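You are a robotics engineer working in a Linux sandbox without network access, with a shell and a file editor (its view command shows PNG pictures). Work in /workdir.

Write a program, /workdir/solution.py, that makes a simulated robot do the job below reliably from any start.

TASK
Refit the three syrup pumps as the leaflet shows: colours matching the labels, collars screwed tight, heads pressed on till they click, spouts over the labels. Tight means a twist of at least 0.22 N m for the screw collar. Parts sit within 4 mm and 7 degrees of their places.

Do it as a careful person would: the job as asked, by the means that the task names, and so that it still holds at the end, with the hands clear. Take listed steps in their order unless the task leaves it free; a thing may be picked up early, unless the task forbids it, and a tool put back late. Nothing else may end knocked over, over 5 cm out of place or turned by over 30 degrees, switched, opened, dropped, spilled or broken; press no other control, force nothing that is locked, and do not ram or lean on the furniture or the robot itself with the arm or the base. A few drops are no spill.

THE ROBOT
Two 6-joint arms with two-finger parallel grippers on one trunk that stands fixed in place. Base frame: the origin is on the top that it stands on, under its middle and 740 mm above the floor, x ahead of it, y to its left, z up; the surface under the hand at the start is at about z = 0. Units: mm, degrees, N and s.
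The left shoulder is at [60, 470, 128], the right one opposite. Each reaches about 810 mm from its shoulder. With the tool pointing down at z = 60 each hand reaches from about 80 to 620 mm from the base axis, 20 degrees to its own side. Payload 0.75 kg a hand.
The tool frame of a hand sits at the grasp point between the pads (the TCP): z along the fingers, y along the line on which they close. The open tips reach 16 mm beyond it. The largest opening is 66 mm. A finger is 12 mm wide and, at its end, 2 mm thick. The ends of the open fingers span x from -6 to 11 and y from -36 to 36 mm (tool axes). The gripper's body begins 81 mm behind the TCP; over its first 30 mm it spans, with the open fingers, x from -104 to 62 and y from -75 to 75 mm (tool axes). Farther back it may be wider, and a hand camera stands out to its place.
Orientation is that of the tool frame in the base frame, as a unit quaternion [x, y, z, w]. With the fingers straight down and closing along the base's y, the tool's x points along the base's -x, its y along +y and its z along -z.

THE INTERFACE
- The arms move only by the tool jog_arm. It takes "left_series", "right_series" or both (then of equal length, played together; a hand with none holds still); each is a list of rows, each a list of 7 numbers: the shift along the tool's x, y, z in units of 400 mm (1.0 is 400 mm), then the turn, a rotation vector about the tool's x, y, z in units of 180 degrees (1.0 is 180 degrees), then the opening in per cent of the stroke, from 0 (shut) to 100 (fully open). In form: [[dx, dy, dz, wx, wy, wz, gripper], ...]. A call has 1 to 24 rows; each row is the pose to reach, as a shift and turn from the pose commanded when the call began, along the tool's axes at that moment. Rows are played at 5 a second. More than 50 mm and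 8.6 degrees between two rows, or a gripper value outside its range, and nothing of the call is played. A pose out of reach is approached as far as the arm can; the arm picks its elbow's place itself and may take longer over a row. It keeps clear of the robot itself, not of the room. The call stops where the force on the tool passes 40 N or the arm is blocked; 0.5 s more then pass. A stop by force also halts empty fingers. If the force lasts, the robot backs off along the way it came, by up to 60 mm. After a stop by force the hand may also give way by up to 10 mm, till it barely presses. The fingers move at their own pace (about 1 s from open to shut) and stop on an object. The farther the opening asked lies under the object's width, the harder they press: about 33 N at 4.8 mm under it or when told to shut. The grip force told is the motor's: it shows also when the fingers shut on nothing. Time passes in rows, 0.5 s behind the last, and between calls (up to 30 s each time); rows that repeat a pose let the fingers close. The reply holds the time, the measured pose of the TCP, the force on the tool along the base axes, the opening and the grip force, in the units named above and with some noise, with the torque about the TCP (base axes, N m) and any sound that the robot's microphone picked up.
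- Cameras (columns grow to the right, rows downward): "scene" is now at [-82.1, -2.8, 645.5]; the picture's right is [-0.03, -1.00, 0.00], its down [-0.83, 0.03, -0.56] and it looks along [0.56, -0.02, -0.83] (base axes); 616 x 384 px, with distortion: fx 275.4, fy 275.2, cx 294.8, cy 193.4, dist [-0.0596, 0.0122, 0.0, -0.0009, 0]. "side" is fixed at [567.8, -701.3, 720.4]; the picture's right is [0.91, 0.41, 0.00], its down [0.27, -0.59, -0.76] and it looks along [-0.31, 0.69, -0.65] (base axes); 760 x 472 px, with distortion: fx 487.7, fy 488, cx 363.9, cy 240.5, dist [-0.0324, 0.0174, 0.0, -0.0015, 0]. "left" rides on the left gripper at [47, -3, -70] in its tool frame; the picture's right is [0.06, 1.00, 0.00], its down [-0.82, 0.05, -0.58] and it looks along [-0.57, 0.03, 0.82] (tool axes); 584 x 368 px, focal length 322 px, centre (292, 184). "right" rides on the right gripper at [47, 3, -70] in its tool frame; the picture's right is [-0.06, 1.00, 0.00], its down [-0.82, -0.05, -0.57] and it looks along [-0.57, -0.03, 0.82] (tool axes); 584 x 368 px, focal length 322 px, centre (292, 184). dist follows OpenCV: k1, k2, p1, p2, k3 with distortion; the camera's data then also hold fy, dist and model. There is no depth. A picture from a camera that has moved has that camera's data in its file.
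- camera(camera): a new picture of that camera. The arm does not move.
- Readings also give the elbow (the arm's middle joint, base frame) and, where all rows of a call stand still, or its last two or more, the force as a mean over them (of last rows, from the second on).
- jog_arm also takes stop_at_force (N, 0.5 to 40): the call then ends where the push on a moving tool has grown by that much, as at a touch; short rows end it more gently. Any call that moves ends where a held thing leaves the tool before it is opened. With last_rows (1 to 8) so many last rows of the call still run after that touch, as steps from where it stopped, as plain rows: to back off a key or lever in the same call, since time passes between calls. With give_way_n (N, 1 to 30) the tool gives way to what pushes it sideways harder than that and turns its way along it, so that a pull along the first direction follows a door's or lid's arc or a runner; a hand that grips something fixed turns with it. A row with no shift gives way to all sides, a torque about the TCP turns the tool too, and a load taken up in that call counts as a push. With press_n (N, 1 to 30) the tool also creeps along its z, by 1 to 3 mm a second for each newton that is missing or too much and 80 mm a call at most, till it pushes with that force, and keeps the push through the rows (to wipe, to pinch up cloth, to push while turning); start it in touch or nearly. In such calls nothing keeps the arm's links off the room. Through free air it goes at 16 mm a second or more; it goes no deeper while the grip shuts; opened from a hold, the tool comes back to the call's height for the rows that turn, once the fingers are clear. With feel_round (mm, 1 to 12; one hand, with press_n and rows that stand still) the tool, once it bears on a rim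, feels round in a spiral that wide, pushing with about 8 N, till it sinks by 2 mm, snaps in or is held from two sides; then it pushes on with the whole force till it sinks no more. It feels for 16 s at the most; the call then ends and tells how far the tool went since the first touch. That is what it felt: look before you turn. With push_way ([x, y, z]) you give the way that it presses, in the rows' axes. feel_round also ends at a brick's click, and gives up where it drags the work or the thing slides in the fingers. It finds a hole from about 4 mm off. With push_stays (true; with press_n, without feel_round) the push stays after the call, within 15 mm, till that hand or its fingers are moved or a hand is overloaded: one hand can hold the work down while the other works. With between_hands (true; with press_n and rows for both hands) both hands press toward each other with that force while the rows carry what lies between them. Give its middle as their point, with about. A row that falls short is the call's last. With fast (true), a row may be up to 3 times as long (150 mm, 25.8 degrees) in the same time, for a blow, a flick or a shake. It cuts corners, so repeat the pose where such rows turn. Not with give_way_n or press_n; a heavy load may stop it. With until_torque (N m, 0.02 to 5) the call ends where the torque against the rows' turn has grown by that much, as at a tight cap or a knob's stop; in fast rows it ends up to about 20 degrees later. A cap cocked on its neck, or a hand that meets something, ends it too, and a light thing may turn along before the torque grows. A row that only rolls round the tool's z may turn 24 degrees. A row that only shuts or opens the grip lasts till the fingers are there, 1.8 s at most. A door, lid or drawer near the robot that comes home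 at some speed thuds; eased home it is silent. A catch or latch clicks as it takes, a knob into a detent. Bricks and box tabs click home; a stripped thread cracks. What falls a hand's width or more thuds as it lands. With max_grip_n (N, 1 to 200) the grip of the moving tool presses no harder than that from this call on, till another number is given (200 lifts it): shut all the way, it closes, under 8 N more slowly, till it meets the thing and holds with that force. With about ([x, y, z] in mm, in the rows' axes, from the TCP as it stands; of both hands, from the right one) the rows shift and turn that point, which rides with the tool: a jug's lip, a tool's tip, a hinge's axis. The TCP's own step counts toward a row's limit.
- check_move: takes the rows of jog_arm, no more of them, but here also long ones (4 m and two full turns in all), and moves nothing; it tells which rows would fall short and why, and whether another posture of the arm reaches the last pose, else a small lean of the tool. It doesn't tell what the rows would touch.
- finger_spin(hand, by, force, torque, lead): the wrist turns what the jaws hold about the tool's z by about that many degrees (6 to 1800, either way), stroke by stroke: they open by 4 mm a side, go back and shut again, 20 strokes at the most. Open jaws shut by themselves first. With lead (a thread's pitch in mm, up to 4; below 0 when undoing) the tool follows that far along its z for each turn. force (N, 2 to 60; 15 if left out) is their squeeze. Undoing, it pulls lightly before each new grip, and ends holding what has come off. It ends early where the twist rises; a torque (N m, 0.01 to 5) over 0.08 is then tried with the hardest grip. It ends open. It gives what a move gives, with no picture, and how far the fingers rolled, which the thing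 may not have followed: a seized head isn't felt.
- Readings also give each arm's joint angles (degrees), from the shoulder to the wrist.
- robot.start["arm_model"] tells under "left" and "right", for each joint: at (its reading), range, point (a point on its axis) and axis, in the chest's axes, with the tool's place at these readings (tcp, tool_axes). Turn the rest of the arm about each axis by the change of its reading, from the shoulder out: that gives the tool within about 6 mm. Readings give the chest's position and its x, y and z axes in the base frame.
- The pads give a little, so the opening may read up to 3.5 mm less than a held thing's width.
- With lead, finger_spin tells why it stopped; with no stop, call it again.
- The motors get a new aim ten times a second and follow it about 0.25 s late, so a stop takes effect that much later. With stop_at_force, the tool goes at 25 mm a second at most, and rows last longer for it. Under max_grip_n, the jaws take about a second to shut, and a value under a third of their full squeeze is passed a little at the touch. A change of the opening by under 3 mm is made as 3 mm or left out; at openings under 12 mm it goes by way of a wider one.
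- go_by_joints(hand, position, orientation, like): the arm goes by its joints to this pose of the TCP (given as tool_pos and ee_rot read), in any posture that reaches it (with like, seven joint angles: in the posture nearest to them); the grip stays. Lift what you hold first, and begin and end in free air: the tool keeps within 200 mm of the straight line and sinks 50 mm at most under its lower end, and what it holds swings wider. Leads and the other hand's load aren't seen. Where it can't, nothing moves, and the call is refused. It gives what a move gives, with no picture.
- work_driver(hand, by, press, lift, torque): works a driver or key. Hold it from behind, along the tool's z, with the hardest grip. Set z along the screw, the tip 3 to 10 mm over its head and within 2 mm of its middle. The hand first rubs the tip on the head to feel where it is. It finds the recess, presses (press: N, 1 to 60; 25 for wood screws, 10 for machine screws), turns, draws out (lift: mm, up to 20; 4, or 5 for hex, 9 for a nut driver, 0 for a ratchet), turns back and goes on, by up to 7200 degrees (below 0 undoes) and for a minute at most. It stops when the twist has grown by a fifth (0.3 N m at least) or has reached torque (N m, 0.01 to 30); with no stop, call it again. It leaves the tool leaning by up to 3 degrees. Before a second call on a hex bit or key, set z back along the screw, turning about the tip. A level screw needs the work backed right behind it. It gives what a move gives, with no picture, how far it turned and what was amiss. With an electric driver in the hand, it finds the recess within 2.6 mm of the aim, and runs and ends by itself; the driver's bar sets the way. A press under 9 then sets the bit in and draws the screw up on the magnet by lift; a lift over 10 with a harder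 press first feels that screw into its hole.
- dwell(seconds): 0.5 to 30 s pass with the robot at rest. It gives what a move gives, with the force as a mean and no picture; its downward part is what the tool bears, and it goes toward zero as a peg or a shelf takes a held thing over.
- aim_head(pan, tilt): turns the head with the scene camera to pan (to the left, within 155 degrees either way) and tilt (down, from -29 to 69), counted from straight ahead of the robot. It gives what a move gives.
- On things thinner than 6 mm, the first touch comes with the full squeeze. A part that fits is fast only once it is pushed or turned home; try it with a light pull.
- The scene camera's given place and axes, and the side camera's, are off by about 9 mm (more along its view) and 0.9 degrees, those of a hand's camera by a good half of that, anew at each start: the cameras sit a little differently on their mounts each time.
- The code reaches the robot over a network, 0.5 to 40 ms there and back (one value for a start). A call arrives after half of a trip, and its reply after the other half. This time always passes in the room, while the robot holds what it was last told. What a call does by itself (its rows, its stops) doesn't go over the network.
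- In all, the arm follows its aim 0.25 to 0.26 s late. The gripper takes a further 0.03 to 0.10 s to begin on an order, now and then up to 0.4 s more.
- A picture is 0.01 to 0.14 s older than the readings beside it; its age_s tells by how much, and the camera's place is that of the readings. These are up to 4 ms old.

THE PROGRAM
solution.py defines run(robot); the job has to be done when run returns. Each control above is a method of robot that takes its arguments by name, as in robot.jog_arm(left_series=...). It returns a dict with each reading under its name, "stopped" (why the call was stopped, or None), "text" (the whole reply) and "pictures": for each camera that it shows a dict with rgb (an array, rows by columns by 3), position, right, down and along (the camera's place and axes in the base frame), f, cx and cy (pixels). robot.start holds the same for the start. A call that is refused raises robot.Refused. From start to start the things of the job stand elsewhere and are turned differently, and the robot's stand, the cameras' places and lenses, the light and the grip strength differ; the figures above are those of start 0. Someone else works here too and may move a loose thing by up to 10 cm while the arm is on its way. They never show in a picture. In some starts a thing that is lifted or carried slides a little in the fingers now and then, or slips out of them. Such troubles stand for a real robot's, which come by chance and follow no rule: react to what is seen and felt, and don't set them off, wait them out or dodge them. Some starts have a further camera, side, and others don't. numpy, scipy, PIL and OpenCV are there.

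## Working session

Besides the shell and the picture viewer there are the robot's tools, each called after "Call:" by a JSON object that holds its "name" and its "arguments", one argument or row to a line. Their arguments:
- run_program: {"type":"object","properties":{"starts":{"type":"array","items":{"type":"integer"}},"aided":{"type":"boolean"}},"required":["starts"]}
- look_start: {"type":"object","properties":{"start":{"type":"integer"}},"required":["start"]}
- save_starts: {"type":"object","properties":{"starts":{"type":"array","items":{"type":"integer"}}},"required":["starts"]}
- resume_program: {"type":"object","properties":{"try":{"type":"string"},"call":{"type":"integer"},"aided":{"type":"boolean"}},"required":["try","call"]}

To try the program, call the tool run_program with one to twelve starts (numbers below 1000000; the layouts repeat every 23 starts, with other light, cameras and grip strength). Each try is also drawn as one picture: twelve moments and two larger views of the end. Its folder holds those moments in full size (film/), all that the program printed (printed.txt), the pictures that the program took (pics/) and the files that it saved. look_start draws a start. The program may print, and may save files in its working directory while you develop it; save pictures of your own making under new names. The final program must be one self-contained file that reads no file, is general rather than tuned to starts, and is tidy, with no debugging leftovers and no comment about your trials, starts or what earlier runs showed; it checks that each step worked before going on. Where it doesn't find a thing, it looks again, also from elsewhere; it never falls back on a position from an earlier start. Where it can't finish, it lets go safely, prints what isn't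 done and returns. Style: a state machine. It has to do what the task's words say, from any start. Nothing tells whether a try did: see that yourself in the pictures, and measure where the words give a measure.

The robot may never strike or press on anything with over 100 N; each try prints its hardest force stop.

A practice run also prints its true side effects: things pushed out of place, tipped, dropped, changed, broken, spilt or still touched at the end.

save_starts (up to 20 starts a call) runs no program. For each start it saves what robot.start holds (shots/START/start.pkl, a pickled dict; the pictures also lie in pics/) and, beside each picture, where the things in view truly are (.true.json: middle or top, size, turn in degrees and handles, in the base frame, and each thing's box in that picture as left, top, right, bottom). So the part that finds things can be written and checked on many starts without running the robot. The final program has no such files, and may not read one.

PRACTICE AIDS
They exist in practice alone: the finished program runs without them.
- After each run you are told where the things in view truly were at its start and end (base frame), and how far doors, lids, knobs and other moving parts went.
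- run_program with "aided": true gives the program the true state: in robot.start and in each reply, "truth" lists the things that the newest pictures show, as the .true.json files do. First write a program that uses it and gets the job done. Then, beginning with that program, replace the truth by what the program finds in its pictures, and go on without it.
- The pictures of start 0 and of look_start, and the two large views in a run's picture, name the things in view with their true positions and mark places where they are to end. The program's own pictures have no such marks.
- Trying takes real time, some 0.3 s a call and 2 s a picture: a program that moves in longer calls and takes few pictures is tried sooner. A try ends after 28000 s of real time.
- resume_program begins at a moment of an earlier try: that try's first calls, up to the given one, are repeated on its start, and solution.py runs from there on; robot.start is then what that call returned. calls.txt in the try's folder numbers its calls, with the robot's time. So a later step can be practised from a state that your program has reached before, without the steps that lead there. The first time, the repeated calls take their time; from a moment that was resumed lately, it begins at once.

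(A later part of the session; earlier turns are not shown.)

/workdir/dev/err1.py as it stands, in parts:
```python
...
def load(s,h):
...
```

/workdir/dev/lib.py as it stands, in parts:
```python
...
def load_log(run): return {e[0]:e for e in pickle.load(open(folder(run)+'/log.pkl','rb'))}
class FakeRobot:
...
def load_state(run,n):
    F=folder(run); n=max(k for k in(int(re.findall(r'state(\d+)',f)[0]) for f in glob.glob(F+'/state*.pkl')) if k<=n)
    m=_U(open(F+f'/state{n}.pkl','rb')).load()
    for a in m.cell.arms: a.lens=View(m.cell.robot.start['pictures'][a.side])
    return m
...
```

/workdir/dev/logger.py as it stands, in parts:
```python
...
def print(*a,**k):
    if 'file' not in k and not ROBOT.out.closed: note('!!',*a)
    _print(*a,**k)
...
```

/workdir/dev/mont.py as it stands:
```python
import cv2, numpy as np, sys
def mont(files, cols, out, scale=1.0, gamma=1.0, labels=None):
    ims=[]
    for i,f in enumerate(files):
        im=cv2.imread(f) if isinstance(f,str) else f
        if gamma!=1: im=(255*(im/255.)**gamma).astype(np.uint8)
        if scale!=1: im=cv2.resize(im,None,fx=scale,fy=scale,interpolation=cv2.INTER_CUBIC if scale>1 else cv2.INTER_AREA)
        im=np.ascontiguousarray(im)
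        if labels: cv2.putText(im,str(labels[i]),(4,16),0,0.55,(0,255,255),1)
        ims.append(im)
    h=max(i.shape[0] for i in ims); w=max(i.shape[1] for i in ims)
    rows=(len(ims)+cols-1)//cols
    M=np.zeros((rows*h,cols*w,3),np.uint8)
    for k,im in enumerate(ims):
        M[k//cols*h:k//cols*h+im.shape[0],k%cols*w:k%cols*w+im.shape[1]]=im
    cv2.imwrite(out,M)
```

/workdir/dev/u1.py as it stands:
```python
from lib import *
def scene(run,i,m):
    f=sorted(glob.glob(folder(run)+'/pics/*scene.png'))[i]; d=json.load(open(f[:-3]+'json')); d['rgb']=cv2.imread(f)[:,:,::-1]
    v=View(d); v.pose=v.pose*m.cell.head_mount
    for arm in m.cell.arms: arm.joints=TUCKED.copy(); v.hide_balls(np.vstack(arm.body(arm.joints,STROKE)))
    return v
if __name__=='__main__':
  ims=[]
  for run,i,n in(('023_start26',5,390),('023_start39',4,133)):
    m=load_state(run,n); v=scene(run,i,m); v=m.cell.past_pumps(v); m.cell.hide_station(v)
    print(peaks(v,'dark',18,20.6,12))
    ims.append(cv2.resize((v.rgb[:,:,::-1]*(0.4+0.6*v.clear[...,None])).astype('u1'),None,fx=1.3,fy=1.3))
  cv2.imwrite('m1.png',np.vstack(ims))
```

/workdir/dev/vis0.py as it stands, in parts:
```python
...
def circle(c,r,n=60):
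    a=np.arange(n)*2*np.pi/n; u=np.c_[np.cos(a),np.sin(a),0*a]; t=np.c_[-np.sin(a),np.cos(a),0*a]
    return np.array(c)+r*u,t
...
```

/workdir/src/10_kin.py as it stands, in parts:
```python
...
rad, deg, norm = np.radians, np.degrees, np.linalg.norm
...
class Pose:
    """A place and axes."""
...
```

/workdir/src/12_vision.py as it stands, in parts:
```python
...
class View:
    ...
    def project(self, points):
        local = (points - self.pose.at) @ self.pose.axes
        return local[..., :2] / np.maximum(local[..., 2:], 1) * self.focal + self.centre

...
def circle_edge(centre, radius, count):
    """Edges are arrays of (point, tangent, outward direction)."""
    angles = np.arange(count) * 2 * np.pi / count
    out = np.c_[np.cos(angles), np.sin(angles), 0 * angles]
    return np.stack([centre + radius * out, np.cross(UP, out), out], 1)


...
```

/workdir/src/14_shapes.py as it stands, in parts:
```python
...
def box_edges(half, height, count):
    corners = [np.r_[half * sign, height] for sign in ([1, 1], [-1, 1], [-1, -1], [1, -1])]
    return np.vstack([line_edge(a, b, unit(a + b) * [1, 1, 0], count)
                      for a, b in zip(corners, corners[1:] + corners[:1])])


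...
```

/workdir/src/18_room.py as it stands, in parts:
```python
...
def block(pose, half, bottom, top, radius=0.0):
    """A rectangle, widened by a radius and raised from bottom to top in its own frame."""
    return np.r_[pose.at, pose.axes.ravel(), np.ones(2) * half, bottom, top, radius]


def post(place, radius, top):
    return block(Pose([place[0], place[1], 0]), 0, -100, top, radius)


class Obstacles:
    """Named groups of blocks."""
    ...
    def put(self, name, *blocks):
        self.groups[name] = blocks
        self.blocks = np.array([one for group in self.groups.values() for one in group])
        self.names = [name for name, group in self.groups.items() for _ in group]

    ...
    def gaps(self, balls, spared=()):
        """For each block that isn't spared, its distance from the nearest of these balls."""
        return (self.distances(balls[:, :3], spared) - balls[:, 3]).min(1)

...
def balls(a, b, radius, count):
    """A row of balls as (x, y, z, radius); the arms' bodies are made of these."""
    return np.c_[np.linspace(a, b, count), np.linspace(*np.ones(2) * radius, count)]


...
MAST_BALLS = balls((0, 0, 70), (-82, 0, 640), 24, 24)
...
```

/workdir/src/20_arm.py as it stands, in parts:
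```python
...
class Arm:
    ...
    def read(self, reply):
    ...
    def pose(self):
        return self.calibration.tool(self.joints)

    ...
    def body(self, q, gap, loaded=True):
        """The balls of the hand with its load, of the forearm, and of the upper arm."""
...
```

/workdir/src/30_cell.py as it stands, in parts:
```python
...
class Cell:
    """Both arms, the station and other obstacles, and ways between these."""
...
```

```bash
cd /workdir/dev; cat > u3.py <<'E'
from lib import *
cell=Cell(FakeRobot()); rows=[]
for F in sorted(glob.glob('/workdir/runs/0[12]*/log.pkl')):
    try: L=pickle.load(open(F,'rb'))
    except Exception as e: continue
    for n,name,kw,rep in L:
        if name!='jog_arm': continue
        for arm in cell.arms:
            if arm.side+'_series' not in kw: continue
            arm.read(rep); q=arm.joints
            t=[l for l in rep['text'].split('\n') if 'reach' in l]
            hand,fore,upper=arm.body(q,arm.gap,False)
            base=balls(arm.kin.shoulder*[1,1,0.2],arm.kin.shoulder*[1,1,0.7],62,3)
            g=lambda a,b:(cdist(a[:,:3],b[:,:3])-a[:,3:]-b[:,3])
            nb=g(hand,base); nu=g(hand,upper)
            r=norm(hand[:,:2]-arm.kin.shoulder[:2],axis=1)-hand[:,3]
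            rows.append((bool(t) and 'body' in t[0],nb.min(),nu.min(),np.unravel_index(nb.argmin(),nb.shape),np.unravel_index(nu.argmin(),nu.shape),g(np.vstack([hand,fore]),MAST_BALLS).min(),deg(q).round(),F[14:25],n,arm.pose().at.round()))
pickle.dump(rows,open('u3.pkl','wb'))
f=lambda r:'%s base %.0f upper %.0f %s %s mast %.0f %s %s %d %s'%(r[0],r[1],r[2],tuple(map(int,r[3])),tuple(map(int,r[4])),*r[5:])
for r in rows:
    if r[0]: print(f(r))
print()
for r in sorted([r for r in rows if not r[0]],key=lambda r:min(r[1],r[2]))[:25]: print(f(r))
E
python3 u3.py
```

```text
True base 33 upper 34 (45, 2) (45, 0) mast 287 [ 36. -35. 154.  10.  55. -73.] 019_start20 377 [ 171. -353.   64.]
True base 33 upper 34 (45, 2) (45, 0) mast 287 [ 36. -35. 154.  10.  55. -73.] 019_start20 379 [ 171. -353.   63.]
True base 33 upper 34 (45, 2) (45, 0) mast 287 [ 36. -35. 154.  10.  55. -73.] 019_start20 380 [ 171. -353.   63.]
True base 33 upper 34 (45, 2) (45, 0) mast 287 [ 36. -35. 154.  10.  55. -73.] 019_start20 381 [ 171. -353.   63.]
True base 34 upper 35 (45, 2) (45, 0) mast 285 [ 37. -35. 154.  10.  55. -72.] 019_start20 387 [ 170. -353.   64.]
True base 34 upper 34 (45, 2) (45, 0) mast 285 [ 37. -35. 154.  10.  55. -72.] 019_start20 389 [ 170. -353.   63.]
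True base 33 upper 34 (45, 2) (45, 0) mast 285 [ 37. -35. 154.  10.  55. -72.] 019_start20 390 [ 169. -353.   63.]
True base 33 upper 34 (45, 2) (45, 0) mast 285 [ 37. -35. 154.  10.  55. -72.] 019_start20 391 [ 169. -353.   63.]
True base 34 upper 34 (45, 2) (45, 0) mast 286 [ 37. -35. 154.  10.  56. -72.] 019_start20 398 [ 169. -353.   66.]
True base 34 upper 34 (45, 2) (45, 0) mast 286 [ 37. -35. 154.  10.  55. -72.] 019_start20 400 [ 170. -353.   64.]
True base 34 upper 34 (45, 2) (45, 0) mast 286 [ 37. -35. 154.  10.  55. -72.] 019_start20 401 [ 170. -353.   64.]
True base 34 upper 34 (45, 2) (45, 0) mast 286 [ 37. -35. 154.  10.  55. -72.] 019_start20 402 [ 170. -353.   64.]
True base 34 upper 35 (45, 2) (45, 0) mast 287 [ 37. -35. 154.  10.  55. -72.] 019_start20 408 [ 171. -353.   63.]
True base 34 upper 35 (45, 2) (45, 0) mast 287 [ 37. -35. 154.  10.  55. -72.] 019_start20 410 [ 171. -353.   63.]
True base 34 upper 35 (45, 2) (45, 0) mast 286 [ 37. -35. 154.  10.  55. -72.] 019_start20 411 [ 171. -353.   63.]
True base 34 upper 35 (45, 2) (45, 0) mast 286 [ 37. -35. 154.  10.  55. -72.] 019_start20 412 [ 171. -353.   62.]
True base 35 upper 35 (45, 2) (45, 0) mast 285 [ 37. -35. 154.  10.  55. -72.] 019_start20 418 [ 170. -352.   63.]
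True base 34 upper 35 (45, 2) (45, 0) mast 285 [ 37. -34. 154.  10.  55. -72.] 019_start20 420 [ 170. -352.   63.]
True base 34 upper 35 (45, 2) (45, 0) mast 285 [ 37. -34. 154.  10.  55. -72.] 019_start20 421 [ 169. -352.   63.]
True base 34 upper 35 (45, 2) (45, 0) mast 285 [ 37. -34. 154.  10.  55. -72.] 019_start20 422 [ 169. -352.   63.]
True base 35 upper 34 (45, 2) (45, 0) mast 288 [ 36. -36. 154.  10.  56. -73.] 019_start20 429 [ 170. -355.   67.]
True base 34 upper 34 (45, 2) (45, 0) mast 288 [ 36. -36. 154.  10.  56. -73.] 019_start20 431 [ 170. -355.   66.]
True base 34 upper 34 (45, 2) (45, 0) mast 287 [ 36. -35. 154.  10.  56. -73.] 019_start20 432 [ 170. -355.   66.]
True base 34 upper 34 (45, 2) (45, 0) mast 287 [ 36. -35. 154.  10.  56. -73.] 019_start20 433 [ 170. -355.   65.]
True base 34 upper 35 (45, 2) (45, 0) mast 287 [ 36. -35. 154.  10.  55. -72.] 019_start20 439 [ 171. -354.   64.]
True base 34 upper 35 (45, 2) (45, 0) mast 287 [ 36. -35. 154.  10.  55. -72.] 019_start20 441 [ 171. -353.   63.]
True base 34 upper 34 (45, 2) (45, 0) mast 287 [ 36. -35. 154.  10.  55. -72.] 019_start20 442 [ 171. -353.   63.]
True base 33 upper 34 (45, 2) (45, 0) mast 287 [ 36. -35. 155.  10.  55. -72.] 019_start20 443 [ 170. -353.   63.]
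True base 36 upper 36 (45, 2) (45, 0) mast 287 [ 36. -34. 154.  10.  56. -73.] 019_start20 450 [ 172. -354.   64.]
True base 34 upper 35 (45, 2) (45, 0) mast 287 [ 36. -34. 154.  10.  55. -73.] 019_start20 452 [ 171. -353.   63.]
True base 34 upper 35 (45, 2) (45, 0) mast 287 [ 36. -34. 154.  10.  55. -73.] 019_start20 453 [ 171. -353.   63.]
True base 34 upper 35 (45, 2) (45, 0) mast 287 [ 36. -34. 154.  10.  55. -73.] 019_start20 454 [ 171. -353.   63.]
True base 34 upper 34 (45, 2) (45, 0) mast 287 [ 37. -35. 154.   9.  55. -72.] 019_start20 460 [ 170. -354.   65.]
True base 33 upper 34 (45, 2) (45, 0) mast 286 [ 37. -35. 154.   9.  55. -72.] 019_start20 462 [ 170. -354.   64.]
True base 33 upper 34 (45, 2) (45, 0) mast 286 [ 37. -35. 154.   9.  55. -72.] 019_start20 463 [ 170. -354.   64.]
True base 33 upper 34 (45, 2) (45, 0) mast 286 [ 37. -35. 154.   9.  55. -72.] 019_start20 464 [ 170. -354.   64.]
True base 35 upper 36 (45, 2) (45, 0) mast 287 [ 36. -34. 154.  10.  55. -72.] 019_start20 470 [ 171. -352.   63.]
True base 34 upper 36 (45, 2) (45, 0) mast 287 [ 36. -34. 154.  10.  55. -72.] 019_start20 472 [ 171. -353.   63.]
True base 34 upper 36 (45, 2) (45, 0) mast 287 [ 36. -34. 154.  10.  55. -72.] 019_start20 473 [ 171. -353.   62.]
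True base 34 upper 35 (45, 2) (45, 0) mast 287 [ 36. -34. 154.  10.  55. -72.] 019_start20 474 [ 171. -353.   62.]
True base 57 upper 66 (28, 2) (46, 1) mast 328 [ 40. -10. 143. -10.  75. 164.] 020_start8/ 298 [ 186. -407.   56.]
True base 93 upper 108 (12, 2) (13, 0) mast 271 [155.  -4. 134. -16.  76. 144.] 020_start8/ 376 [-88. 341.  66.]
True base 74 upper 90 (7, 2) (9, 0) mast 279 [ 147.  -17.  134.   -3.   89. -153.] 022_start13 851 [ -59. -379.  114.]
True base 97 upper 107 (24, 2) (28, 0) mast 323 [163. -17. 133.  -2.  81. 150.] 023_start24 582 [-111. -410.  110.]
True base 66 upper 75 (17, 2) (21, 0) mast 277 [152. -26. 138.   4.  79.  43.] 023_start25 646 [ -89. -406.  115.]
True base 57 upper 66 (27, 2) (46, 1) mast 328 [ 41. -10. 143. -10.  75. 165.] 024_start31 389 [ 185. -407.   57.]
True base 47 upper 47 (13, 2) (46, 0) mast 386 [  10.  -13.  147.    9.   69. -166.] 024_start31 400 [ 183. -418.   42.]
True base 52 upper 70 (7, 0) (46, 1) mast 402 [   6.   -1.  141.   12.   77. -169.] 024_start31 412 [ 186. -419.   42.]
True base 55 upper 57 (28, 2) (46, 1) mast 336 [ 37. -14. 145.  -8.  72. 164.] 024_start31 420 [ 186. -409.   56.]
True base 59 upper 82 (23, 1) (46, 1) mast 314 [ 46.  -2. 139. -13.  80. 166.] 024_start31 426 [ 186. -402.   54.]

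False base 21 upper 36 (49, 2) (49, 0) mast 368 [ 19. -27. 155.   1.  53.  -4.] 018_start0/ 415 [ 200. -419.   38.]
False base 21 upper 36 (49, 2) (49, 0) mast 367 [ 19. -27. 155.   2.  53.  -4.] 018_start0/ 416 [ 200. -418.   38.]
False base 27 upper 36 (49, 2) (49, 0) mast 370 [ 18. -30. 153.   1.  57.  -4.] 018_start0/ 413 [ 201. -420.   53.]
False base 32 upper 33 (45, 2) (45, 0) mast 287 [ 36. -35. 155.  10.  55. -73.] 019_start20 467 [ 169. -354.   63.]
False base 33 upper 34 (45, 2) (45, 0) mast 285 [ 37. -35. 154.  10.  55. -73.] 019_start20 394 [ 168. -352.   62.]
False base 33 upper 34 (45, 2) (45, 0) mast 286 [ 37. -34. 155.  10.  55. -72.] 019_start20 446 [ 169. -353.   61.]
False base 33 upper 34 (45, 2) (45, 0) mast 285 [ 37. -35. 155.  10.  55. -73.] 019_start20 393 [ 169. -352.   63.]
False base 33 upper 34 (45, 2) (45, 0) mast 286 [ 37. -34. 155.  10.  55. -72.] 019_start20 445 [ 169. -353.   61.]
False base 33 upper 34 (45, 2) (45, 0) mast 287 [ 36. -34. 154.  10.  55. -73.] 019_start20 457 [ 170. -353.   62.]
False base 33 upper 34 (45, 2) (45, 0) mast 287 [ 36. -35. 154.  11.  55. -74.] 019_start20 384 [ 169. -353.   63.]
False base 33 upper 34 (45, 2) (45, 0) mast 286 [ 37. -34. 155.  10.  55. -72.] 019_start20 444 [ 169. -353.   62.]
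False base 33 upper 34 (45, 2) (45, 0) mast 285 [ 37. -35. 155.  10.  55. -73.] 019_start20 392 [ 169. -352.   63.]
False base 33 upper 34 (45, 2) (45, 0) mast 286 [ 36. -35. 154.  10.  55. -73.] 019_start20 383 [ 170. -353.   63.]
False base 33 upper 34 (45, 2) (45, 0) mast 286 [ 36. -35. 154.  10.  55. -73.] 019_start20 382 [ 170. -353.   63.]
False base 33 upper 34 (45, 2) (45, 0) mast 285 [ 37. -34. 154.  10.  55. -72.] 019_start20 425 [ 169. -353.   61.]
False base 33 upper 34 (45, 2) (45, 0) mast 286 [ 37. -35. 155.  10.  55. -72.] 019_start20 466 [ 169. -353.   64.]
False base 33 upper 34 (45, 2) (45, 0) mast 286 [ 36. -34. 154.  10.  55. -73.] 019_start20 456 [ 170. -353.   62.]
False base 33 upper 35 (45, 2) (45, 0) mast 286 [ 37. -34. 155.  10.  55. -72.] 019_start20 415 [ 170. -353.   61.]
False base 33 upper 33 (45, 2) (45, 0) mast 286 [ 37. -35. 154.  10.  56. -73.] 019_start20 435 [ 168. -354.   65.]
False base 33 upper 33 (45, 2) (45, 0) mast 286 [ 37. -35. 154.  10.  56. -72.] 019_start20 436 [ 168. -354.   64.]
False base 33 upper 33 (45, 2) (45, 0) mast 286 [ 37. -35. 154.  10.  56. -73.] 019_start20 434 [ 168. -354.   65.]
False base 33 upper 34 (45, 2) (45, 0) mast 286 [ 37. -35. 155.  10.  55. -72.] 019_start20 465 [ 169. -353.   64.]
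False base 33 upper 34 (45, 2) (45, 0) mast 285 [ 37. -35. 154.  10.  55. -73.] 019_start20 405 [ 168. -352.   63.]
False base 33 upper 34 (45, 2) (45, 0) mast 285 [ 37. -35. 154.  10.  55. -73.] 019_start20 404 [ 169. -353.   64.]
False base 33 upper 35 (45, 2) (45, 0) mast 287 [ 36. -34. 154.  10.  55. -73.] 019_start20 455 [ 170. -353.   62.]
```

```bash
cd /workdir/dev && cat > u4.py <<'E'
from lib import *
from u1 import scene
cell=Cell(FakeRobot()); rows=[]
for F in sorted(glob.glob('/workdir/runs/0[12]*/log.pkl')):
    try: L=pickle.load(open(F,'rb'))
    except Exception as e: continue
    for n,name,kw,rep in L:
        if name!='jog_arm': continue
        for arm in cell.arms:
            if arm.side+'_series' not in kw: continue
            arm.read(rep); q=arm.joints
            t=[l for l in rep['text'].split('\n') if 'reach' in l]
            hand,fore,upper=arm.body(q,arm.gap,False)
            O=Obstacles(); O.put('a',post(arm.kin.shoulder,104,22),block(Pose(arm.kin.shoulder*[1,1,0]+[-140,0,0]),(70,50),-100,70))
            g=O.gaps(hand); h2=arm.body(q,66,False)[0]
            rows.append((bool(t) and 'body' in t[0],g[0],g[1],O.gaps(h2)[0],arm.gap,deg(q).round(),F[14:25],n,arm.pose().at.round()))
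f=lambda r:'%s plate %.0f tail %.0f open %.0f gap %.0f %s %s %d %s'%r
for r in rows:
    if r[0] and '019' not in r[6]: print(f(r))
print()
for r in sorted([r for r in rows if not r[0] and '019_start20' not in r[6]],key=lambda r:r[1])[:16]: print(f(r))
for r in sorted([r for r in rows if not r[0]],key=lambda r:r[2])[:5]: print(f(r))
m=load_state('023_start39',133); v=scene('023_start39',4,m)
im=cv2.resize((255*(v.rgb[:,:,::-1]/255.)**0.5).astype('u1'),None,fx=2,fy=2)
for sy in(470,-470):
    pts=list(circle_edge(np.array([60,sy,22.]),104,40)[:,0])+list(box_edges(np.array([70,50]),70,10)[:,0]+[-80,sy,0])
    for u in v.project(np.array(pts)): cv2.circle(im,tuple((u*2+.5).astype(int).tolist()),2,(0,0,255),-1)
cv2.imwrite('m1.png',im[350:])
E
python3 u4.py
```

```text
True plate 26 tail 162 open 24 gap 47 [ 40. -10. 143. -10.  75. 164.] 020_start8/ 298 [ 186. -407.   56.]
True plate 66 tail 27 open 66 gap 66 [155.  -4. 134. -16.  76. 144.] 020_start8/ 376 [-88. 341.  66.]
True plate 87 tail 29 open 87 gap 66 [ 147.  -17.  134.   -3.   89. -153.] 022_start13 851 [ -59. -379.  114.]
True plate 96 tail 27 open 96 gap 66 [163. -17. 133.  -2.  81. 150.] 023_start24 582 [-111. -410.  110.]
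True plate 85 tail 26 open 85 gap 66 [152. -26. 138.   4.  79.  43.] 023_start25 646 [ -89. -406.  115.]
True plate 27 tail 161 open 25 gap 47 [ 41. -10. 143. -10.  75. 165.] 024_start31 389 [ 185. -407.   57.]
True plate 12 tail 169 open 9 gap 47 [  10.  -13.  147.    9.   69. -166.] 024_start31 400 [ 183. -418.   42.]
True plate 12 tail 180 open 9 gap 47 [   6.   -1.  141.   12.   77. -169.] 024_start31 412 [ 186. -419.   42.]
True plate 27 tail 161 open 25 gap 47 [ 37. -14. 145.  -8.  72. 164.] 024_start31 420 [ 186. -409.   56.]
True plate 26 tail 164 open 23 gap 47 [ 46.  -2. 139. -13.  80. 166.] 024_start31 426 [ 186. -402.   54.]

False plate 9 tail 169 open 9 gap 65 [  10.  -13.  147.    9.   69. -166.] 024_start31 402 [ 182. -418.   41.]
False plate 9 tail 178 open 9 gap 65 [   5.   -1.  141.   12.   77. -169.] 024_start31 414 [ 186. -419.   42.]
False plate 11 tail 168 open 8 gap 47 [  10.  -13.  147.    9.   68. -166.] 020_start8/ 307 [ 183. -420.   40.]
False plate 12 tail 180 open 9 gap 47 [   6.   -1.  141.   12.   77. -169.] 024_start31 413 [ 185. -419.   42.]
False plate 12 tail 169 open 9 gap 47 [  10.  -13.  147.    9.   69. -166.] 024_start31 401 [ 182. -418.   42.]
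False plate 12 tail 169 open 9 gap 47 [  10.  -13.  147.    9.   69. -166.] 024_start31 399 [ 183. -418.   42.]
False plate 13 tail 167 open 11 gap 47 [  13.  -12.  147.    7.   69. -169.] 024_start31 440 [ 181. -419.   40.]
False plate 14 tail 167 open 7 gap 29 [  10.  -13.  148.    9.   68. -166.] 020_start8/ 308 [ 182. -419.   39.]
False plate 15 tail 167 open 11 gap 29 [  13.  -12.  147.    7.   69. -169.] 024_start31 441 [ 181. -419.   40.]
False plate 18 tail 76 open 15 gap 47 [ 97. -10. 145.  -7.  70. 163.] 023_start39 339 [  65. -331.   40.]
False plate 20 tail 78 open 17 gap 47 [ 97. -10. 145.  -7.  70. 162.] 022_start16 291 [  66. -329.   41.]
False plate 20 tail 83 open 15 gap 29 [ 97.  -9. 145.  -7.  70. 164.] 023_start39 340 [  65. -332.   40.]
False plate 21 tail 182 open 16 gap 47 [  11.   -7.  143.   14.   72. -163.] 022_start17 400 [ 187. -397.   44.]
False plate 21 tail 179 open 16 gap 47 [  13.  -10.  145.   13.   69. -161.] 024_start40 378 [ 187. -397.   43.]
False plate 22 tail 179 open 20 gap 47 [  10.  -14.  145.    9.   71. -166.] 024_start31 397 [ 187. -419.   52.]
False plate 22 tail 157 open 22 gap 65 [ 46.  -1. 139. -13.  80. 166.] 024_start31 428 [ 186. -403.   53.]
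False plate 113 tail 62 open 113 gap 66 [ 162.  -27.  134.   15.   89. -137.] 022_start16 762 [-100.  470.  149.]
False plate 122 tail 64 open 122 gap 66 [ 158.  -24.  130.   10.   88. -146.] 023_start23 633 [-111.  438.  151.]
False plate 123 tail 65 open 123 gap 66 [ 152.  -22.  129.    9.   91. -152.] 021_start9/ 801 [-103. -419.  152.]
False plate 123 tail 69 open 123 gap 66 [ 156.  -24.  130.   13.   91. -146.] 022_start13 727 [-106.  448.  157.]
False plate 126 tail 69 open 126 gap 66 [ 159.  -23.  129.   14.   91. -144.] 022_start13 871 [-115.  456.  157.]
```

View /workdir/dev/m1.png

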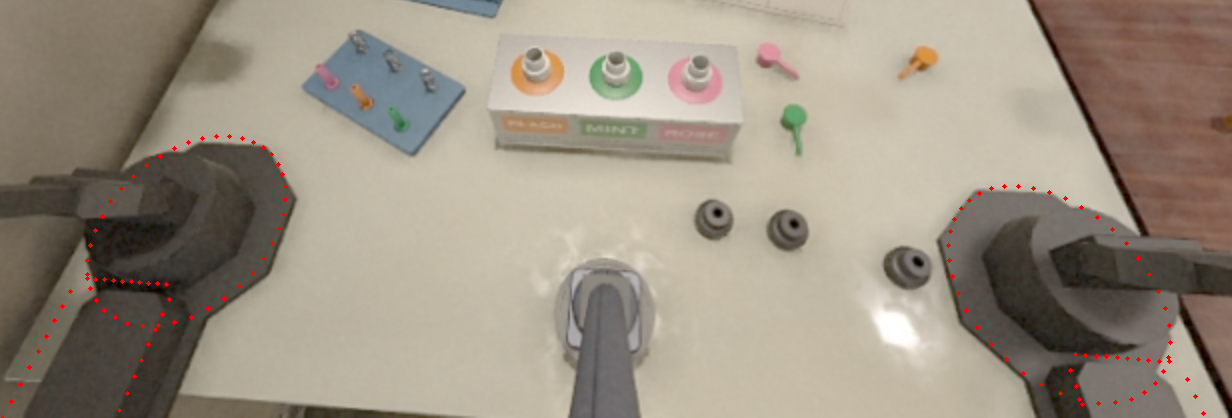

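```bash
cd /workdir/dev && cat > u5.py <<'E'
from lib import *
cell=Cell(FakeRobot()); rows=[]
for F in sorted(glob.glob('/workdir/runs/02*/log.pkl')):
    try: L=pickle.load(open(F,'rb'))
    except Exception as e: continue
    for n,name,kw,rep in L:
        if name!='jog_arm': continue
        for arm in cell.arms:
            if arm.side+'_series' not in kw: continue
            arm.read(rep); q=arm.joints
            if norm(arm.pose().at-arm.kin.shoulder*[1,1,0])>220: continue
            t=[l for l in rep['text'].split('\n') if 'reach' in l]
            hand=arm.body(q,arm.gap,False)[0]; P=Pose(arm.kin.shoulder*[1,1,0])
            O=Obstacles(); O.put('a',*[block(P,h,-100,top) for h,top in((90,22),(100,22),(100,40),(75,100),(85,60))],post(arm.kin.shoulder,80,128))
            rows.append((bool(t) and 'body' in t[0],O.gaps(hand).round(),arm.gap,deg(q).round(),F[14:25],n,(arm.pose().at-P.at).round(),arm.pose().axes[:,2].round(1)))
for r in rows:
    if r[0]: print(*r)
print()
for r in sorted([r for r in rows if not r[0]],key=lambda r:r[1][1])[:22]: print(*r)
E
python3 u5.py; python3 - <<'E'
import pickle
m=pickle.load(open('/workdir/shots/0/start.pkl','rb'))['arm_model']; print(m['right'].keys())
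E
```

```text
True [21. 17.  1. 14.  9. 39.] 46.9 [ 40. -10. 143. -10.  75. 164.] 020_start8/ 298 [126.  63.  56.] [-0.2 -0.4 -0.9]
True [52. 44. 33. 56. 45. 73.] 66.0 [155.  -4. 134. -16.  76. 144.] 020_start8/ 376 [-148. -129.   66.] [ 0.5 -0.1 -0.9]
True [85. 80. 65. 33. 53. 55.] 65.9 [ 147.  -17.  134.   -3.   89. -153.] 022_start13 851 [-119.   91.  114.] [ 0.4 -0.2 -0.9]
True [103.  97.  83.  81.  83.  73.] 66.0 [163. -17. 133.  -2.  81. 150.] 023_start24 582 [-171.   60.  110.] [ 0.3 -0.  -1. ]
True [83. 81. 63. 35. 50. 42.] 65.9 [152. -26. 138.   4.  79.  43.] 023_start25 646 [-149.   64.  115.] [ 0.1 -0.2 -1. ]
True [22. 18.  1. 13.  9. 39.] 47.0 [ 41. -10. 143. -10.  75. 165.] 024_start31 389 [125.  63.  57.] [-0.2 -0.4 -0.9]
True [22. 13. 11. 34. 25. 29.] 47.0 [  10.  -13.  147.    9.   69. -166.] 024_start31 400 [123.  52.  42.] [-0.4  0.1 -0.9]
True [22. 13. 10. 35. 25. 33.] 47.0 [   6.   -1.  141.   12.   77. -169.] 024_start31 412 [126.  51.  42.] [-0.6  0.1 -0.8]
True [22. 17.  1. 12. 10. 37.] 47.0 [ 37. -14. 145.  -8.  72. 164.] 024_start31 420 [126.  61.  56.] [-0.2 -0.3 -0.9]
True [19. 15. -1. 19.  9. 40.] 47.0 [ 46.  -2. 139. -13.  80. 166.] 024_start31 426 [126.  68.  54.] [-0.3 -0.6 -0.8]

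False [19.  6.  3. 23. 16. 39.] 46.9 [  43.  -15.  146.    7.   61. -150.] 023_start29 329 [105. 127.  40.] [-0.2 -0.1 -1. ]
False [17.  8.  6. 31. 21. 35.] 28.8 [ 62. -11. 145. -10.  67. 166.] 023_start21 385 [ 94. 112.  40.] [-0.  -0.4 -0.9]
False [19.  9.  8. 33. 23. 35.] 46.6 [ 62. -11. 145. -10.  68. 166.] 023_start21 384 [ 94. 112.  40.] [-0.  -0.4 -0.9]
False [17.  9.  2. 16. 13. 27.] 46.8 [  34.  -20.  149.   10.   60. -144.] 023_start26 314 [113. 115.  45.] [-0.2  0.  -1. ]
False [20. 10.  3. 18. 15. 26.] 28.8 [  34.  -20.  149.   10.   60. -144.] 023_start26 315 [113. 115.  45.] [-0.2  0.  -1. ]
False [23. 10.  5. 26. 19. 39.] 29.0 [  43.  -14.  146.    7.   61. -150.] 023_start29 330 [104. 128.  39.] [-0.2 -0.1 -1. ]
False [20. 11.  9. 32. 23. 27.] 65.0 [  10.  -13.  147.    9.   69. -166.] 024_start31 402 [122.  52.  41.] [-0.4  0.1 -0.9]
False [19. 11.  8. 33. 23. 29.] 65.0 [   5.   -1.  141.   12.   77. -169.] 024_start31 414 [126.  51.  42.] [-0.6  0.1 -0.8]
False [14. 12. -5. 17.  5. 42.] 46.9 [ 44. -10. 143.  -1.  69. -43.] 020_start8/ 199 [111. 101.  43.] [-0.3 -0.3 -0.9]
False [21. 12. 10. 34. 25. 28.] 46.9 [  10.  -13.  147.    9.   68. -166.] 020_start8/ 307 [123.  50.  40.] [-0.4  0.1 -0.9]
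False [21. 12. 10. 35. 25. 33.] 47.0 [   6.   -1.  141.   12.   77. -169.] 024_start31 413 [125.  51.  42.] [-0.6  0.1 -0.8]
False [22. 13. 11. 35. 26. 28.] 29.2 [  10.  -13.  148.    9.   68. -166.] 020_start8/ 308 [122.  51.  39.] [-0.4  0.1 -0.9]
False [22. 13. 11. 34. 25. 29.] 47.0 [  10.  -13.  147.    9.   69. -166.] 024_start31 399 [123.  52.  42.] [-0.4  0.1 -0.9]
False [22. 13. 10. 34. 25. 29.] 47.0 [  10.  -13.  147.    9.   69. -166.] 024_start31 401 [122.  52.  42.] [-0.4  0.1 -0.9]
False [22. 13.  7. 20. 14. 46.] 46.6 [  45.  -12.  145.   13.   65. -158.] 024_start37 374 [ 83. 139.  42.] [-0.4 -0.1 -0.9]
False [24. 14. 13. 38. 28. 28.] 47.0 [  13.  -12.  147.    7.   69. -169.] 024_start31 440 [121.  51.  40.] [-0.4  0.  -0.9]
False [23. 14. 13. 38. 28. 28.] 29.0 [  13.  -12.  147.    7.   69. -169.] 024_start31 441 [121.  51.  40.] [-0.4  0.  -0.9]
False [24. 15. 12. 37. 27. 39.] 47.2 [  11.   -7.  143.   14.   72. -163.] 022_start17 400 [127.  73.  44.] [-0.5  0.1 -0.9]
False [19. 15. -1. 18.  8. 40.] 47.0 [ 46.  -2. 139. -13.  80. 166.] 024_start31 427 [126.  68.  54.] [-0.3 -0.6 -0.8]
False [15. 15. -3. 12.  0. 35.] 65.0 [ 46.  -1. 139. -13.  80. 166.] 024_start31 428 [126.  67.  53.] [-0.3 -0.6 -0.8]
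False [25. 15. 13. 37. 28. 36.] 46.8 [  13.  -10.  145.   13.   69. -161.] 024_start40 378 [127.  73.  43.] [-0.4  0.1 -0.9]
False [17. 16. -2.  8.  2. 34.] 65.0 [ 37. -14. 145.  -8.  72. 164.] 024_start31 422 [125.  60.  55.] [-0.2 -0.3 -0.9]
dict_keys(['at', 'range', 'point', 'axis', 'slides', 'tcp', 'tool_axes'])
```

```bash
cd /workdir/dev && cat > u6.py <<'E'
from lib import *
for run,a,b in(('024_start31',72,83),('024_start38',73,85),('024_start43',92,103),('024_start34',93,105),('023_start29',112,122)):
    L=load_log(run); print(run)
    for n in range(a,b):
        e=L[n]; T=e[3].get('truth') or []; r=e[3]
        if e[1]=='camera': print(n,[(t['name'][-6:],t['centre'],t['tilt']) for t in T if 'stand' in t['name'] or 'barrel' in t['name'] and t['centre'][0]>300])
        else: print(n,'  ',r['left_tool_pos'],r['left_wrist_force'],r['left_finger_gap'])
E
python3 u6.py | cut -c1-250
```

```text
024_start31
72 [('barrel', [427.0, 316.0, 66.0], 0), ('barrel', [394.0, 266.0, 66.0], 0), ('barrel', [361.0, 216.0, 66.0], 0), (' stand', [394.0, 266.0, 50.0], 0)]
73    [361.3, 217.6, 128.4] [1.5, -2.4, -0.3] 39.0
74    [361.2, 217.9, 127.7] [1.5, -1.1, 0.4] 21.2
75    [360.4, 219.7, 167.0] [0.3, -1.1, -5.8] 21.2
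76 [('barrel', [425.0, 315.0, 72.0], 9), ('barrel', [391.0, 266.0, 80.0], 9), ('barrel', [360.0, 220.0, 106.0], 1), (' stand', [389.0, 264.0, 64.0], 9)]
77    [360.3, 215.5, 132.7] [-0.3, 0.3, 1.9] 21.2
78    [360.1, 215.3, 131.8] [0.8, -0.3, 1.3] 39.2
79    [360.0, 215.4, 131.6] [0.4, -0.6, 1.1] 39.2
80    [360.5, 215.2, 130.8] [0.7, -0.6, 0.8] 57.2
81    [360.7, 217.9, 173.5] [0.5, -0.1, -1.8] 39.2
82 [('barrel', [424.0, 315.0, 66.0], 0), ('barrel', [392.0, 264.0, 66.0], 0), ('barrel', [360.0, 214.0, 66.0], 0), (' stand', [392.0, 265.0, 50.0], 0)]
024_start38
73 [('barrel', [431.0, 264.0, 66.0], 0), ('barrel', [412.0, 207.0, 66.0], 0), ('barrel', [393.0, 150.0, 66.0], 0), (' stand', [412.0, 207.0, 50.0], 0)]
74    [395.0, 145.8, 126.3] [0.4, -0.6, 1.4] 39.2
75    [395.2, 146.4, 124.3] [-0.7, 0.4, 3.9] 20.8
76    [395.4, 147.9, 166.4] [-0.8, 0.0, -5.0] 20.8
77 [('barrel', [432.0, 257.0, 72.0], 9), ('barrel', [412.0, 202.0, 82.0], 9), ('barrel', [392.0, 150.0, 108.0], 1), (' stand', [410.0, 199.0, 66.0], 9)]
78    [395.9, 144.7, 127.9] [1.8, -0.8, 2.1] 20.8
79    [395.5, 146.5, 125.8] [0.5, 0.3, -0.3] 38.8
80    [395.4, 146.5, 125.6] [-0.3, 0.5, -0.1] 38.8
81    [395.3, 146.6, 125.3] [0.8, 0.2, -0.1] 56.8
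82    [394.5, 147.2, 134.9] [1.0, 1.5, -2.8] 56.8
83    [395.4, 147.4, 169.7] [0.6, 0.7, -1.5] 38.8
84 [('barrel', [433.0, 259.0, 66.0], 0), ('barrel', [414.0, 203.0, 66.0], 0), ('barrel', [394.0, 147.0, 66.0], 0), (' stand', [414.0, 203.0, 50.0], 0)]
024_start43
92 [('barrel', [380.0, 238.0, 66.0], 0), ('barrel', [404.0, 184.0, 66.0], 0), (' stand', [380.0, 238.0, 50.0], 0)]
93    [402.7, 181.1, 129.6] [0.1, -0.9, 1.4] 38.9
94    [403.7, 182.6, 127.8] [-0.7, -0.4, 4.6] 20.9
95    [401.6, 185.9, 166.4] [-0.3, -0.8, -4.7] 20.9
96 [('barrel', [380.0, 238.0, 79.0], 8), ('barrel', [403.0, 188.0, 104.0], 1), (' stand', [381.0, 236.0, 64.0], 8)]
97    [404.8, 181.1, 133.6] [-0.8, 1.0, 1.6] 20.9
98    [405.9, 180.7, 133.0] [1.5, 0.3, 1.1] 38.9
99    [405.8, 180.8, 132.7] [0.9, -0.8, 1.7] 38.9
100    [405.4, 180.4, 132.3] [-0.2, 0.0, -0.2] 56.9
101    [394.7, 183.1, 172.8] [-0.5, -0.6, -1.4] 38.9
102 [('barrel', [381.0, 237.0, 66.0], 0), ('barrel', [406.0, 182.0, 66.0], 0), (' stand', [381.0, 238.0, 50.0], 0)]
024_start34
93 [('barrel', [423.0, 240.0, 66.0], 0), ('barrel', [438.0, 182.0, 66.0], 0), (' stand', [423.0, 240.0, 50.0], 0)]
94    [437.1, 179.7, 127.5] [-0.1, -0.2, 0.6] 39.1
95    [437.1, 180.5, 125.9] [-2.0, 0.4, 3.2] 21.4
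96    [436.2, 181.2, 170.1] [-0.7, -0.1, -1.7] 21.4
97 [('barrel', [423.0, 241.0, 66.0], 0), ('barrel', [437.0, 183.0, 110.0], 0), (' stand', [423.0, 241.0, 50.0], 0)]
98    [437.8, 180.0, 125.9] [-0.9, 1.1, 3.2] 21.4
99    [438.4, 180.5, 125.1] [-0.3, 0.3, -0.5] 39.4
100    [438.4, 180.5, 124.9] [0.0, 0.2, 0.4] 39.4
101    [439.0, 179.8, 124.1] [0.3, -0.3, 1.4] 57.4
102    [439.6, 180.3, 135.7] [-0.1, 0.7, -1.4] 57.4
103    [430.5, 184.5, 170.9] [-0.1, -0.6, -1.0] 39.4
104 [('barrel', [423.0, 241.0, 66.0], 0), ('barrel', [438.0, 182.0, 66.0], 0), (' stand', [423.0, 241.0, 50.0], 0)]
023_start29
112 [('barrel', [433.0, 253.0, 66.0], 0), (' stand', [418.0, 311.0, 50.0], 0)]
113    [430.3, 252.7, 125.4] [1.3, -0.7, 1.3] 38.9
114    [430.1, 252.5, 125.0] [-1.0, 0.9, 5.0] 20.9
115    [427.9, 253.0, 165.1] [1.0, 0.4, -5.1] 20.9
116 [('barrel', [430.0, 253.0, 106.0], 0), (' stand', [419.0, 304.0, 65.0], 9)]
117    [432.1, 250.9, 130.6] [-1.2, -0.5, 1.9] 20.9
118    [431.2, 250.9, 130.1] [-0.3, -0.4, 0.4] 38.9
119    [431.3, 250.9, 130.1] [-0.8, 0.2, 0.2] 38.9
120    [432.1, 251.2, 130.4] [-0.3, -0.1, 0.7] 56.8
121    [415.1, 264.5, 169.1] [0.0, 0.6, -1.7] 38.9
```

```bash
cd /workdir && F='see \|spout\|slots\|mouth seen\|hints\|holder'; echo 40; W=120 dev/nt 024_start40 440 545 "$F"
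```

```text
40
440 sighted 0.85 0.76 [ 3.3 -5.  -0.3  0.   0.  -0.6]
442 second 0.69 [0.4 0.2 0.  0.  0.  0.1]
443 == pick
444 gripped 27.00 [-2.5 -0.6  2.5]
448 held 0.72 [-0.4  0.5 -0. ] [-0.2  0.9 -0.1]
448 station 74 0.91 [ 1.5  0.2 -0.2  0.   0.   0.2]
448 guide 0.76 42 0.91 [ 3.1  1.6 -0. ]
450 mouth [-0.1  0.3  5.8] [ 3.1  1.6 -0. ]
451 in [-0.6  1.2  5.3] [0.8 5.1 4. ] None
453 pressed 15 False [ 3.7 -0.9 -3.6] 27.00
453 in [ 3.7 -0.9 -3.6] [-1.  -1.1  6.5] None
456 held 0.12 [ 0.5 -0.9 -1.3] [0.8 1.3 0.8]
456 !! carry: the orange head has been pushed askew in the fingers
456 == recover
457 == set_down
459 held 0.10 [ 0.3 -0.8 -0.3] [0.7 1.8 0.8]
467 located orange head [(np.float64(0.26), 21), (np.float64(0.25), 91), (np.float64(0.57), 101), (np.float64(0.22), 165
471 located orange head [(np.float64(0.37), 6), (np.float64(0.49), 84), (np.float64(0.71), 84), (np.float64(0.31), 168)]
473 located orange head [(np.float64(0.44), 17), (np.float64(0.52), 84), (np.float64(0.74), 84), (np.float64(0.33), 154)
473 inspected [ 92.  114.5   0. ] 0.74
473 plan orange head orange [ 83.7 123.1  14.2] 34.22 right [32.  0. 16.] [ 0.3  1.  -0.2] None
473 stray [ 92.  114.5  15.3] 84.32 truth ([78.0, 103.0, 10.0], 84)
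477 sighted 0.62 0.72 [-0.3  0.5  0.3 -0.6  4.1  0.7]
479 second 0.76 [ 0.7  0.3 -2.  -4.   1.1 -1. ]
482 == pick
483 gripped 5.80 [ 1.   3.1 -0.5]
484 == present
484 meeting [201.  -11.6 383.7] [ 0.2 -0.2 -1. ] 6.86
487 held 0.23 [ 1.6  0.1 -0.9] [-2.5 -1.6 -1.3]
487 == take_over
489 sighted 0.48 0.72 [ 0.7 -1.9  1.4 -3.   0.6  6.8]
491 second 0.69 [ 0.6 -0.1 -0.3  0.6 -0.1  0.4]
494 gripped 27.00 [ 0.  -1.   1.3]
501 held 0.59 [-0.2 -0.   1.1] [0.6 0.7 1.2]
501 station 67 0.89 [-1.5  0.1  0.8  0.   0.  -0.5]
501 guide 0.85 44 0.96 [-2.7  1.9 -0. ]
503 mouth [-0.4 -0.1  7.8] [-2.7  1.9 -0. ]
504 in [0.7 0.4 4. ] [ 1.3 -2.7  6.3] None
506 pressed 15 False [-1.5  2.4 -3.4] 27.00
506 in [-1.5  2.4 -3.4] [-0.8  0.1 11.6] None
509 held 0.22 [3.4 0.5 4.8] [0.1 0.9 0.1]
509 !! carry: the orange head has been pushed askew in the fingers
509 == recover
510 == set_down
513 held 0.15 [0.  0.1 0.6] [-0.3 -1.3 -0.1]
519 located orange head [(np.float64(0.85), 0), (np.float64(0.36), 92), (np.float64(0.43), 103), (np.float64(0.57), 171)
523 located orange head [(np.float64(0.44), 2), (np.float64(0.21), 98), (np.float64(0.23), 69), (np.float64(0.35), 172)]
528 located orange head [(np.float64(0.28), 0), (np.float64(0.1), 75), (np.float64(0.1), 85), (np.float64(0.22), 165)]
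528 inspected [108.2 164.1   0. ] 0.28
528 == search
535 located orange head [(np.float64(0.86), 4), (np.float64(0.41), 102), (np.float64(0.34), 101), (np.float64(0.7), 178)
539 located orange head [(np.float64(0.8), 2), (np.float64(0.3), 92), (np.float64(0.31), 90), (np.float64(0.52), 169)]
544 located orange head [(np.float64(0.81), 0), (np.float64(0.39), 72), (np.float64(0.34), 68), (np.float64(0.51), 171)]
544 inspected [ 62.2 133.4   0. ] 0.81
544 plan orange head orange [ 62.3 133.4   2.2] 2.69 left [ 0.  0. 20.] [ 0.  0. -1.] None
544 stray [ 62.2 133.4  14.2] 0.47 truth ([74.0, 122.0, 12.0], 0)
```

```bash
cd /workdir && F='see \|spout\|slots\|mouth seen\|hints\|holder'; echo 33; W=120 dev/nt 024_start33 244 302 "$F"; echo 34;  W=120 dev/nt 024_start34 508 545 "$F"; echo 41; W=120 dev/nt 024_start41 300 315 "$F"; echo 35; W=120 dev/nt 024_start35 94 102
```

```text
33
247 held 0.69 [ 0.   0.1 -0.1] [-0.3 -1.1 -0.2]
247 station 76 0.85 [-0.  -0.8 -1.4  0.   0.   0. ]
247 guide 0.83 161 0.88 [-0.1 -1.   0.1]
251 mouth [0.9 1.1 6.8] [-0.1 -1.   0. ]
252 in -2 [ 0.7 -3.5 12.2] [ 2.4 -2.1  5.7] None
255 held 0.63 [-5.4  0.5  1.5] [-0.9 -7.2 -0.9]
255 station 82 0.90 [ 0.   0.3 -0.2  0.   0.   0.1]
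255 guide 0.86 171 0.94 [0.1 0.1 0.2]
255 !! insert: the left arm can't reach
255 == recover
256 !! carry: the pink plunger can't be brought to its place in this grasp
256 == recover
257 == set_down
259 held 0.68 [-0.  -0.2 -0. ] [ 0.2 -0.  -0. ]
267 located pink plunger [(np.float64(0.88), 0), (np.float64(0.67), 58), (np.float64(0.53), 74), (np.float64(0.53), 121)
271 located pink plunger [(np.float64(0.89), 0), (np.float64(0.36), 57), (np.float64(0.37), 83), (np.float64(0.28), 127)
273 located pink plunger [(np.float64(0.89), 0), (np.float64(0.27), 57), (np.float64(0.28), 100), (np.float64(0.21), 118
273 inspected [111.1 -95.4   0. ] 0.89
273 plan pink plunger pink [111.1 -95.3   1.3] 0.05 right [ 0.  0. 43.] [-0.  0. -1.] None
273 stray [111.1 -95.4  27.3] 0.12 truth ([103.0, -98.0, 26.0], 0)
275 sighted 0.90 0.94 [-0.4 -0.6  1.9 -0.   0.   0.1]
277 second 0.97 [ 0.1 -0.1  0.7  0.4  0.  -0. ]
279 == pick
280 gripped 9.00 [-0.5  1.   4.9]
283 held 0.58 [-0.4 -0.3  1. ] [ 1.  -0.2  0.3]
283 station 80 0.81 [-0.7  0.2  0.7  0.   0.   0.4]
283 guide 0.73 148 0.80 [-0.7  0.8 -0. ]
287 mouth [-0.7  0.5  7.6] [-0.7  0.8 -0. ]
288 in -2 [-0.1 -0.1  2.8] [-0.5 -0.4  0.7] STOP
291 station 133 0.91 [ 0.6  0.1 -0.8  0.   0.  -0.4]
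291 on pump 0.82
291 sits [-1.   1.   1.9  0.   0.   0. ]
291 plan collar orange [  82.1 -204.5   -0.3] 3.41 left [ 0.   0.  30.5] [ 0.  -0.5 -0.9] None
295 sighted 0.67 0.69 [-14.2  -7.6   0.2   0.    0.   -3.3]
297 second 0.03 [ 0.8 -0.4  0.1  0.   0.   0. ]
297 !! approach: the collar has moved
297 == recover
299 plan collar orange [  67.9 -212.1   -0.1] 3.82 left [ 0.   0.  30.5] [ 0.1 -0.6 -0.8] None
301 sighted 0.04 0.00 [13.9  2.  -0.1  0.   0.   0. ]
301 !! approach: the collar isn't where it was
301 == recover
34
511 mouth [ 1.2  1.9 11.9] [ 3.   0.1 -0. ]
512 in [ 1.4 -1.5  5. ] [1.7 3.5 6.5] None
514 pressed 15 False [ 2.5 -0.1  4.6] 27.00
514 in [ 2.5 -0.1  4.6] [-0.9 -3.3 10.2] None
516 pressed 20 False [  3.1  -0.1 -10.7] 26.70
517 !! carry: the orange head can't be brought to its place in this grasp
517 == recover
518 == set_down
520 held 0.17 [-1.6  1.1  1.3] [-0.9 -4.2 -1. ]
526 located orange head [(np.float64(0.8), 1), (np.float64(0.37), 93), (np.float64(0.49), 69), (np.float64(0.62), 174)]
528 located orange head [(np.float64(0.84), 0), (np.float64(0.41), 64), (np.float64(0.43), 88), (np.float64(0.51), 162)]
532 located orange head [(np.float64(0.79), 0), (np.float64(0.31), 89), (np.float64(0.38), 87), (np.float64(0.51), 169)]
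532 inspected [  80.4 -131.8    0. ] 0.79
532 plan orange head orange [  80.4 -131.8    1.1] 2.62 left [ 0.  0. 20.] [ 0.2  0.1 -1. ] None
532 stray [  80.4 -131.8   13.1] 0.21 truth ([78.0, -148.0, 12.0], 0)
534 sighted 0.78 0.81 [-0.7  0.3  0.7  0.1  0.1  0.6]
536 second 0.79 [-0.   0.1  0.   0.1  0.1  0.1]
540 == pick
541 gripped 26.00 [-0.5 -0.9  3.6]
544 held 0.62 [-0.1 -0.1 -0.3] [ 0.1 -0.1 -0.3]
544 station 134 0.92 [-0.7 -0.2  0.1  0.   0.  -0.1]
544 guide 0.78 62 0.82 [ 0.4 -1.1 -0. ]
41
301 station 59 0.89 [ 0.4  0.1  0.4  0.   0.  -0.2]
301 on pump 0.75
301 sits [-1.  -1.   1.2  0.   0.   0. ]
301 plan collar orange [ 125.  -202.5   -0.2] 5.07 left [ 0.   0.  30.5] [ 0.2 -0.5 -0.8] None
303 sighted 0.70 0.73 [ 0.9 -0.5 -0.5  0.   0.  -1.6]
305 second 0.71 [-0.5  0.5  0.5  0.   0.  -1.6]
306 == pick
307 !! pick: the fingers haven't caught the collar
307 == recover
310 plan collar orange [ 223.6 -386.9   -0.3] 7.95 right [ 0.   0.  30.5] [-0.3  0.3 -0.9] None
315 sighted 0.71 0.71 [-0.8  3.9 -0.6  0.   0.  -0. ]
35
96 station 142 0.90 [ 0.2 -0.1 -0.1  0.   0.   0.2]
96 mouth seen 0.70 24.61
96 sits [ 1.  -1.  -2.3  0.   0.   0. ]
96 plan barrel green [455.8 279.   12. ] 2.58 left [  0.    0.  100.5] [ 0.  -0.2 -1. ] None
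98 holder stand 33 0.72 [ 0.6  0.7 -0.1]
98 sighted 0.37 0.22 [-2.4  0.3  0.4  0.   0.   0. ]
98 !! approach: the barrel isn't where it was
98 == recover
100 plan barrel green [438.4 222.9  12. ] 3.04 left [  0.    0.  100.5] [-0.1 -0.2 -1. ] None
102 holder stand 33 0.65 [ 0.  -0.2  0. ]
102 sighted 0.51 0.62 [-0.8 -0.   1.5  0.   0.   0.5]
```

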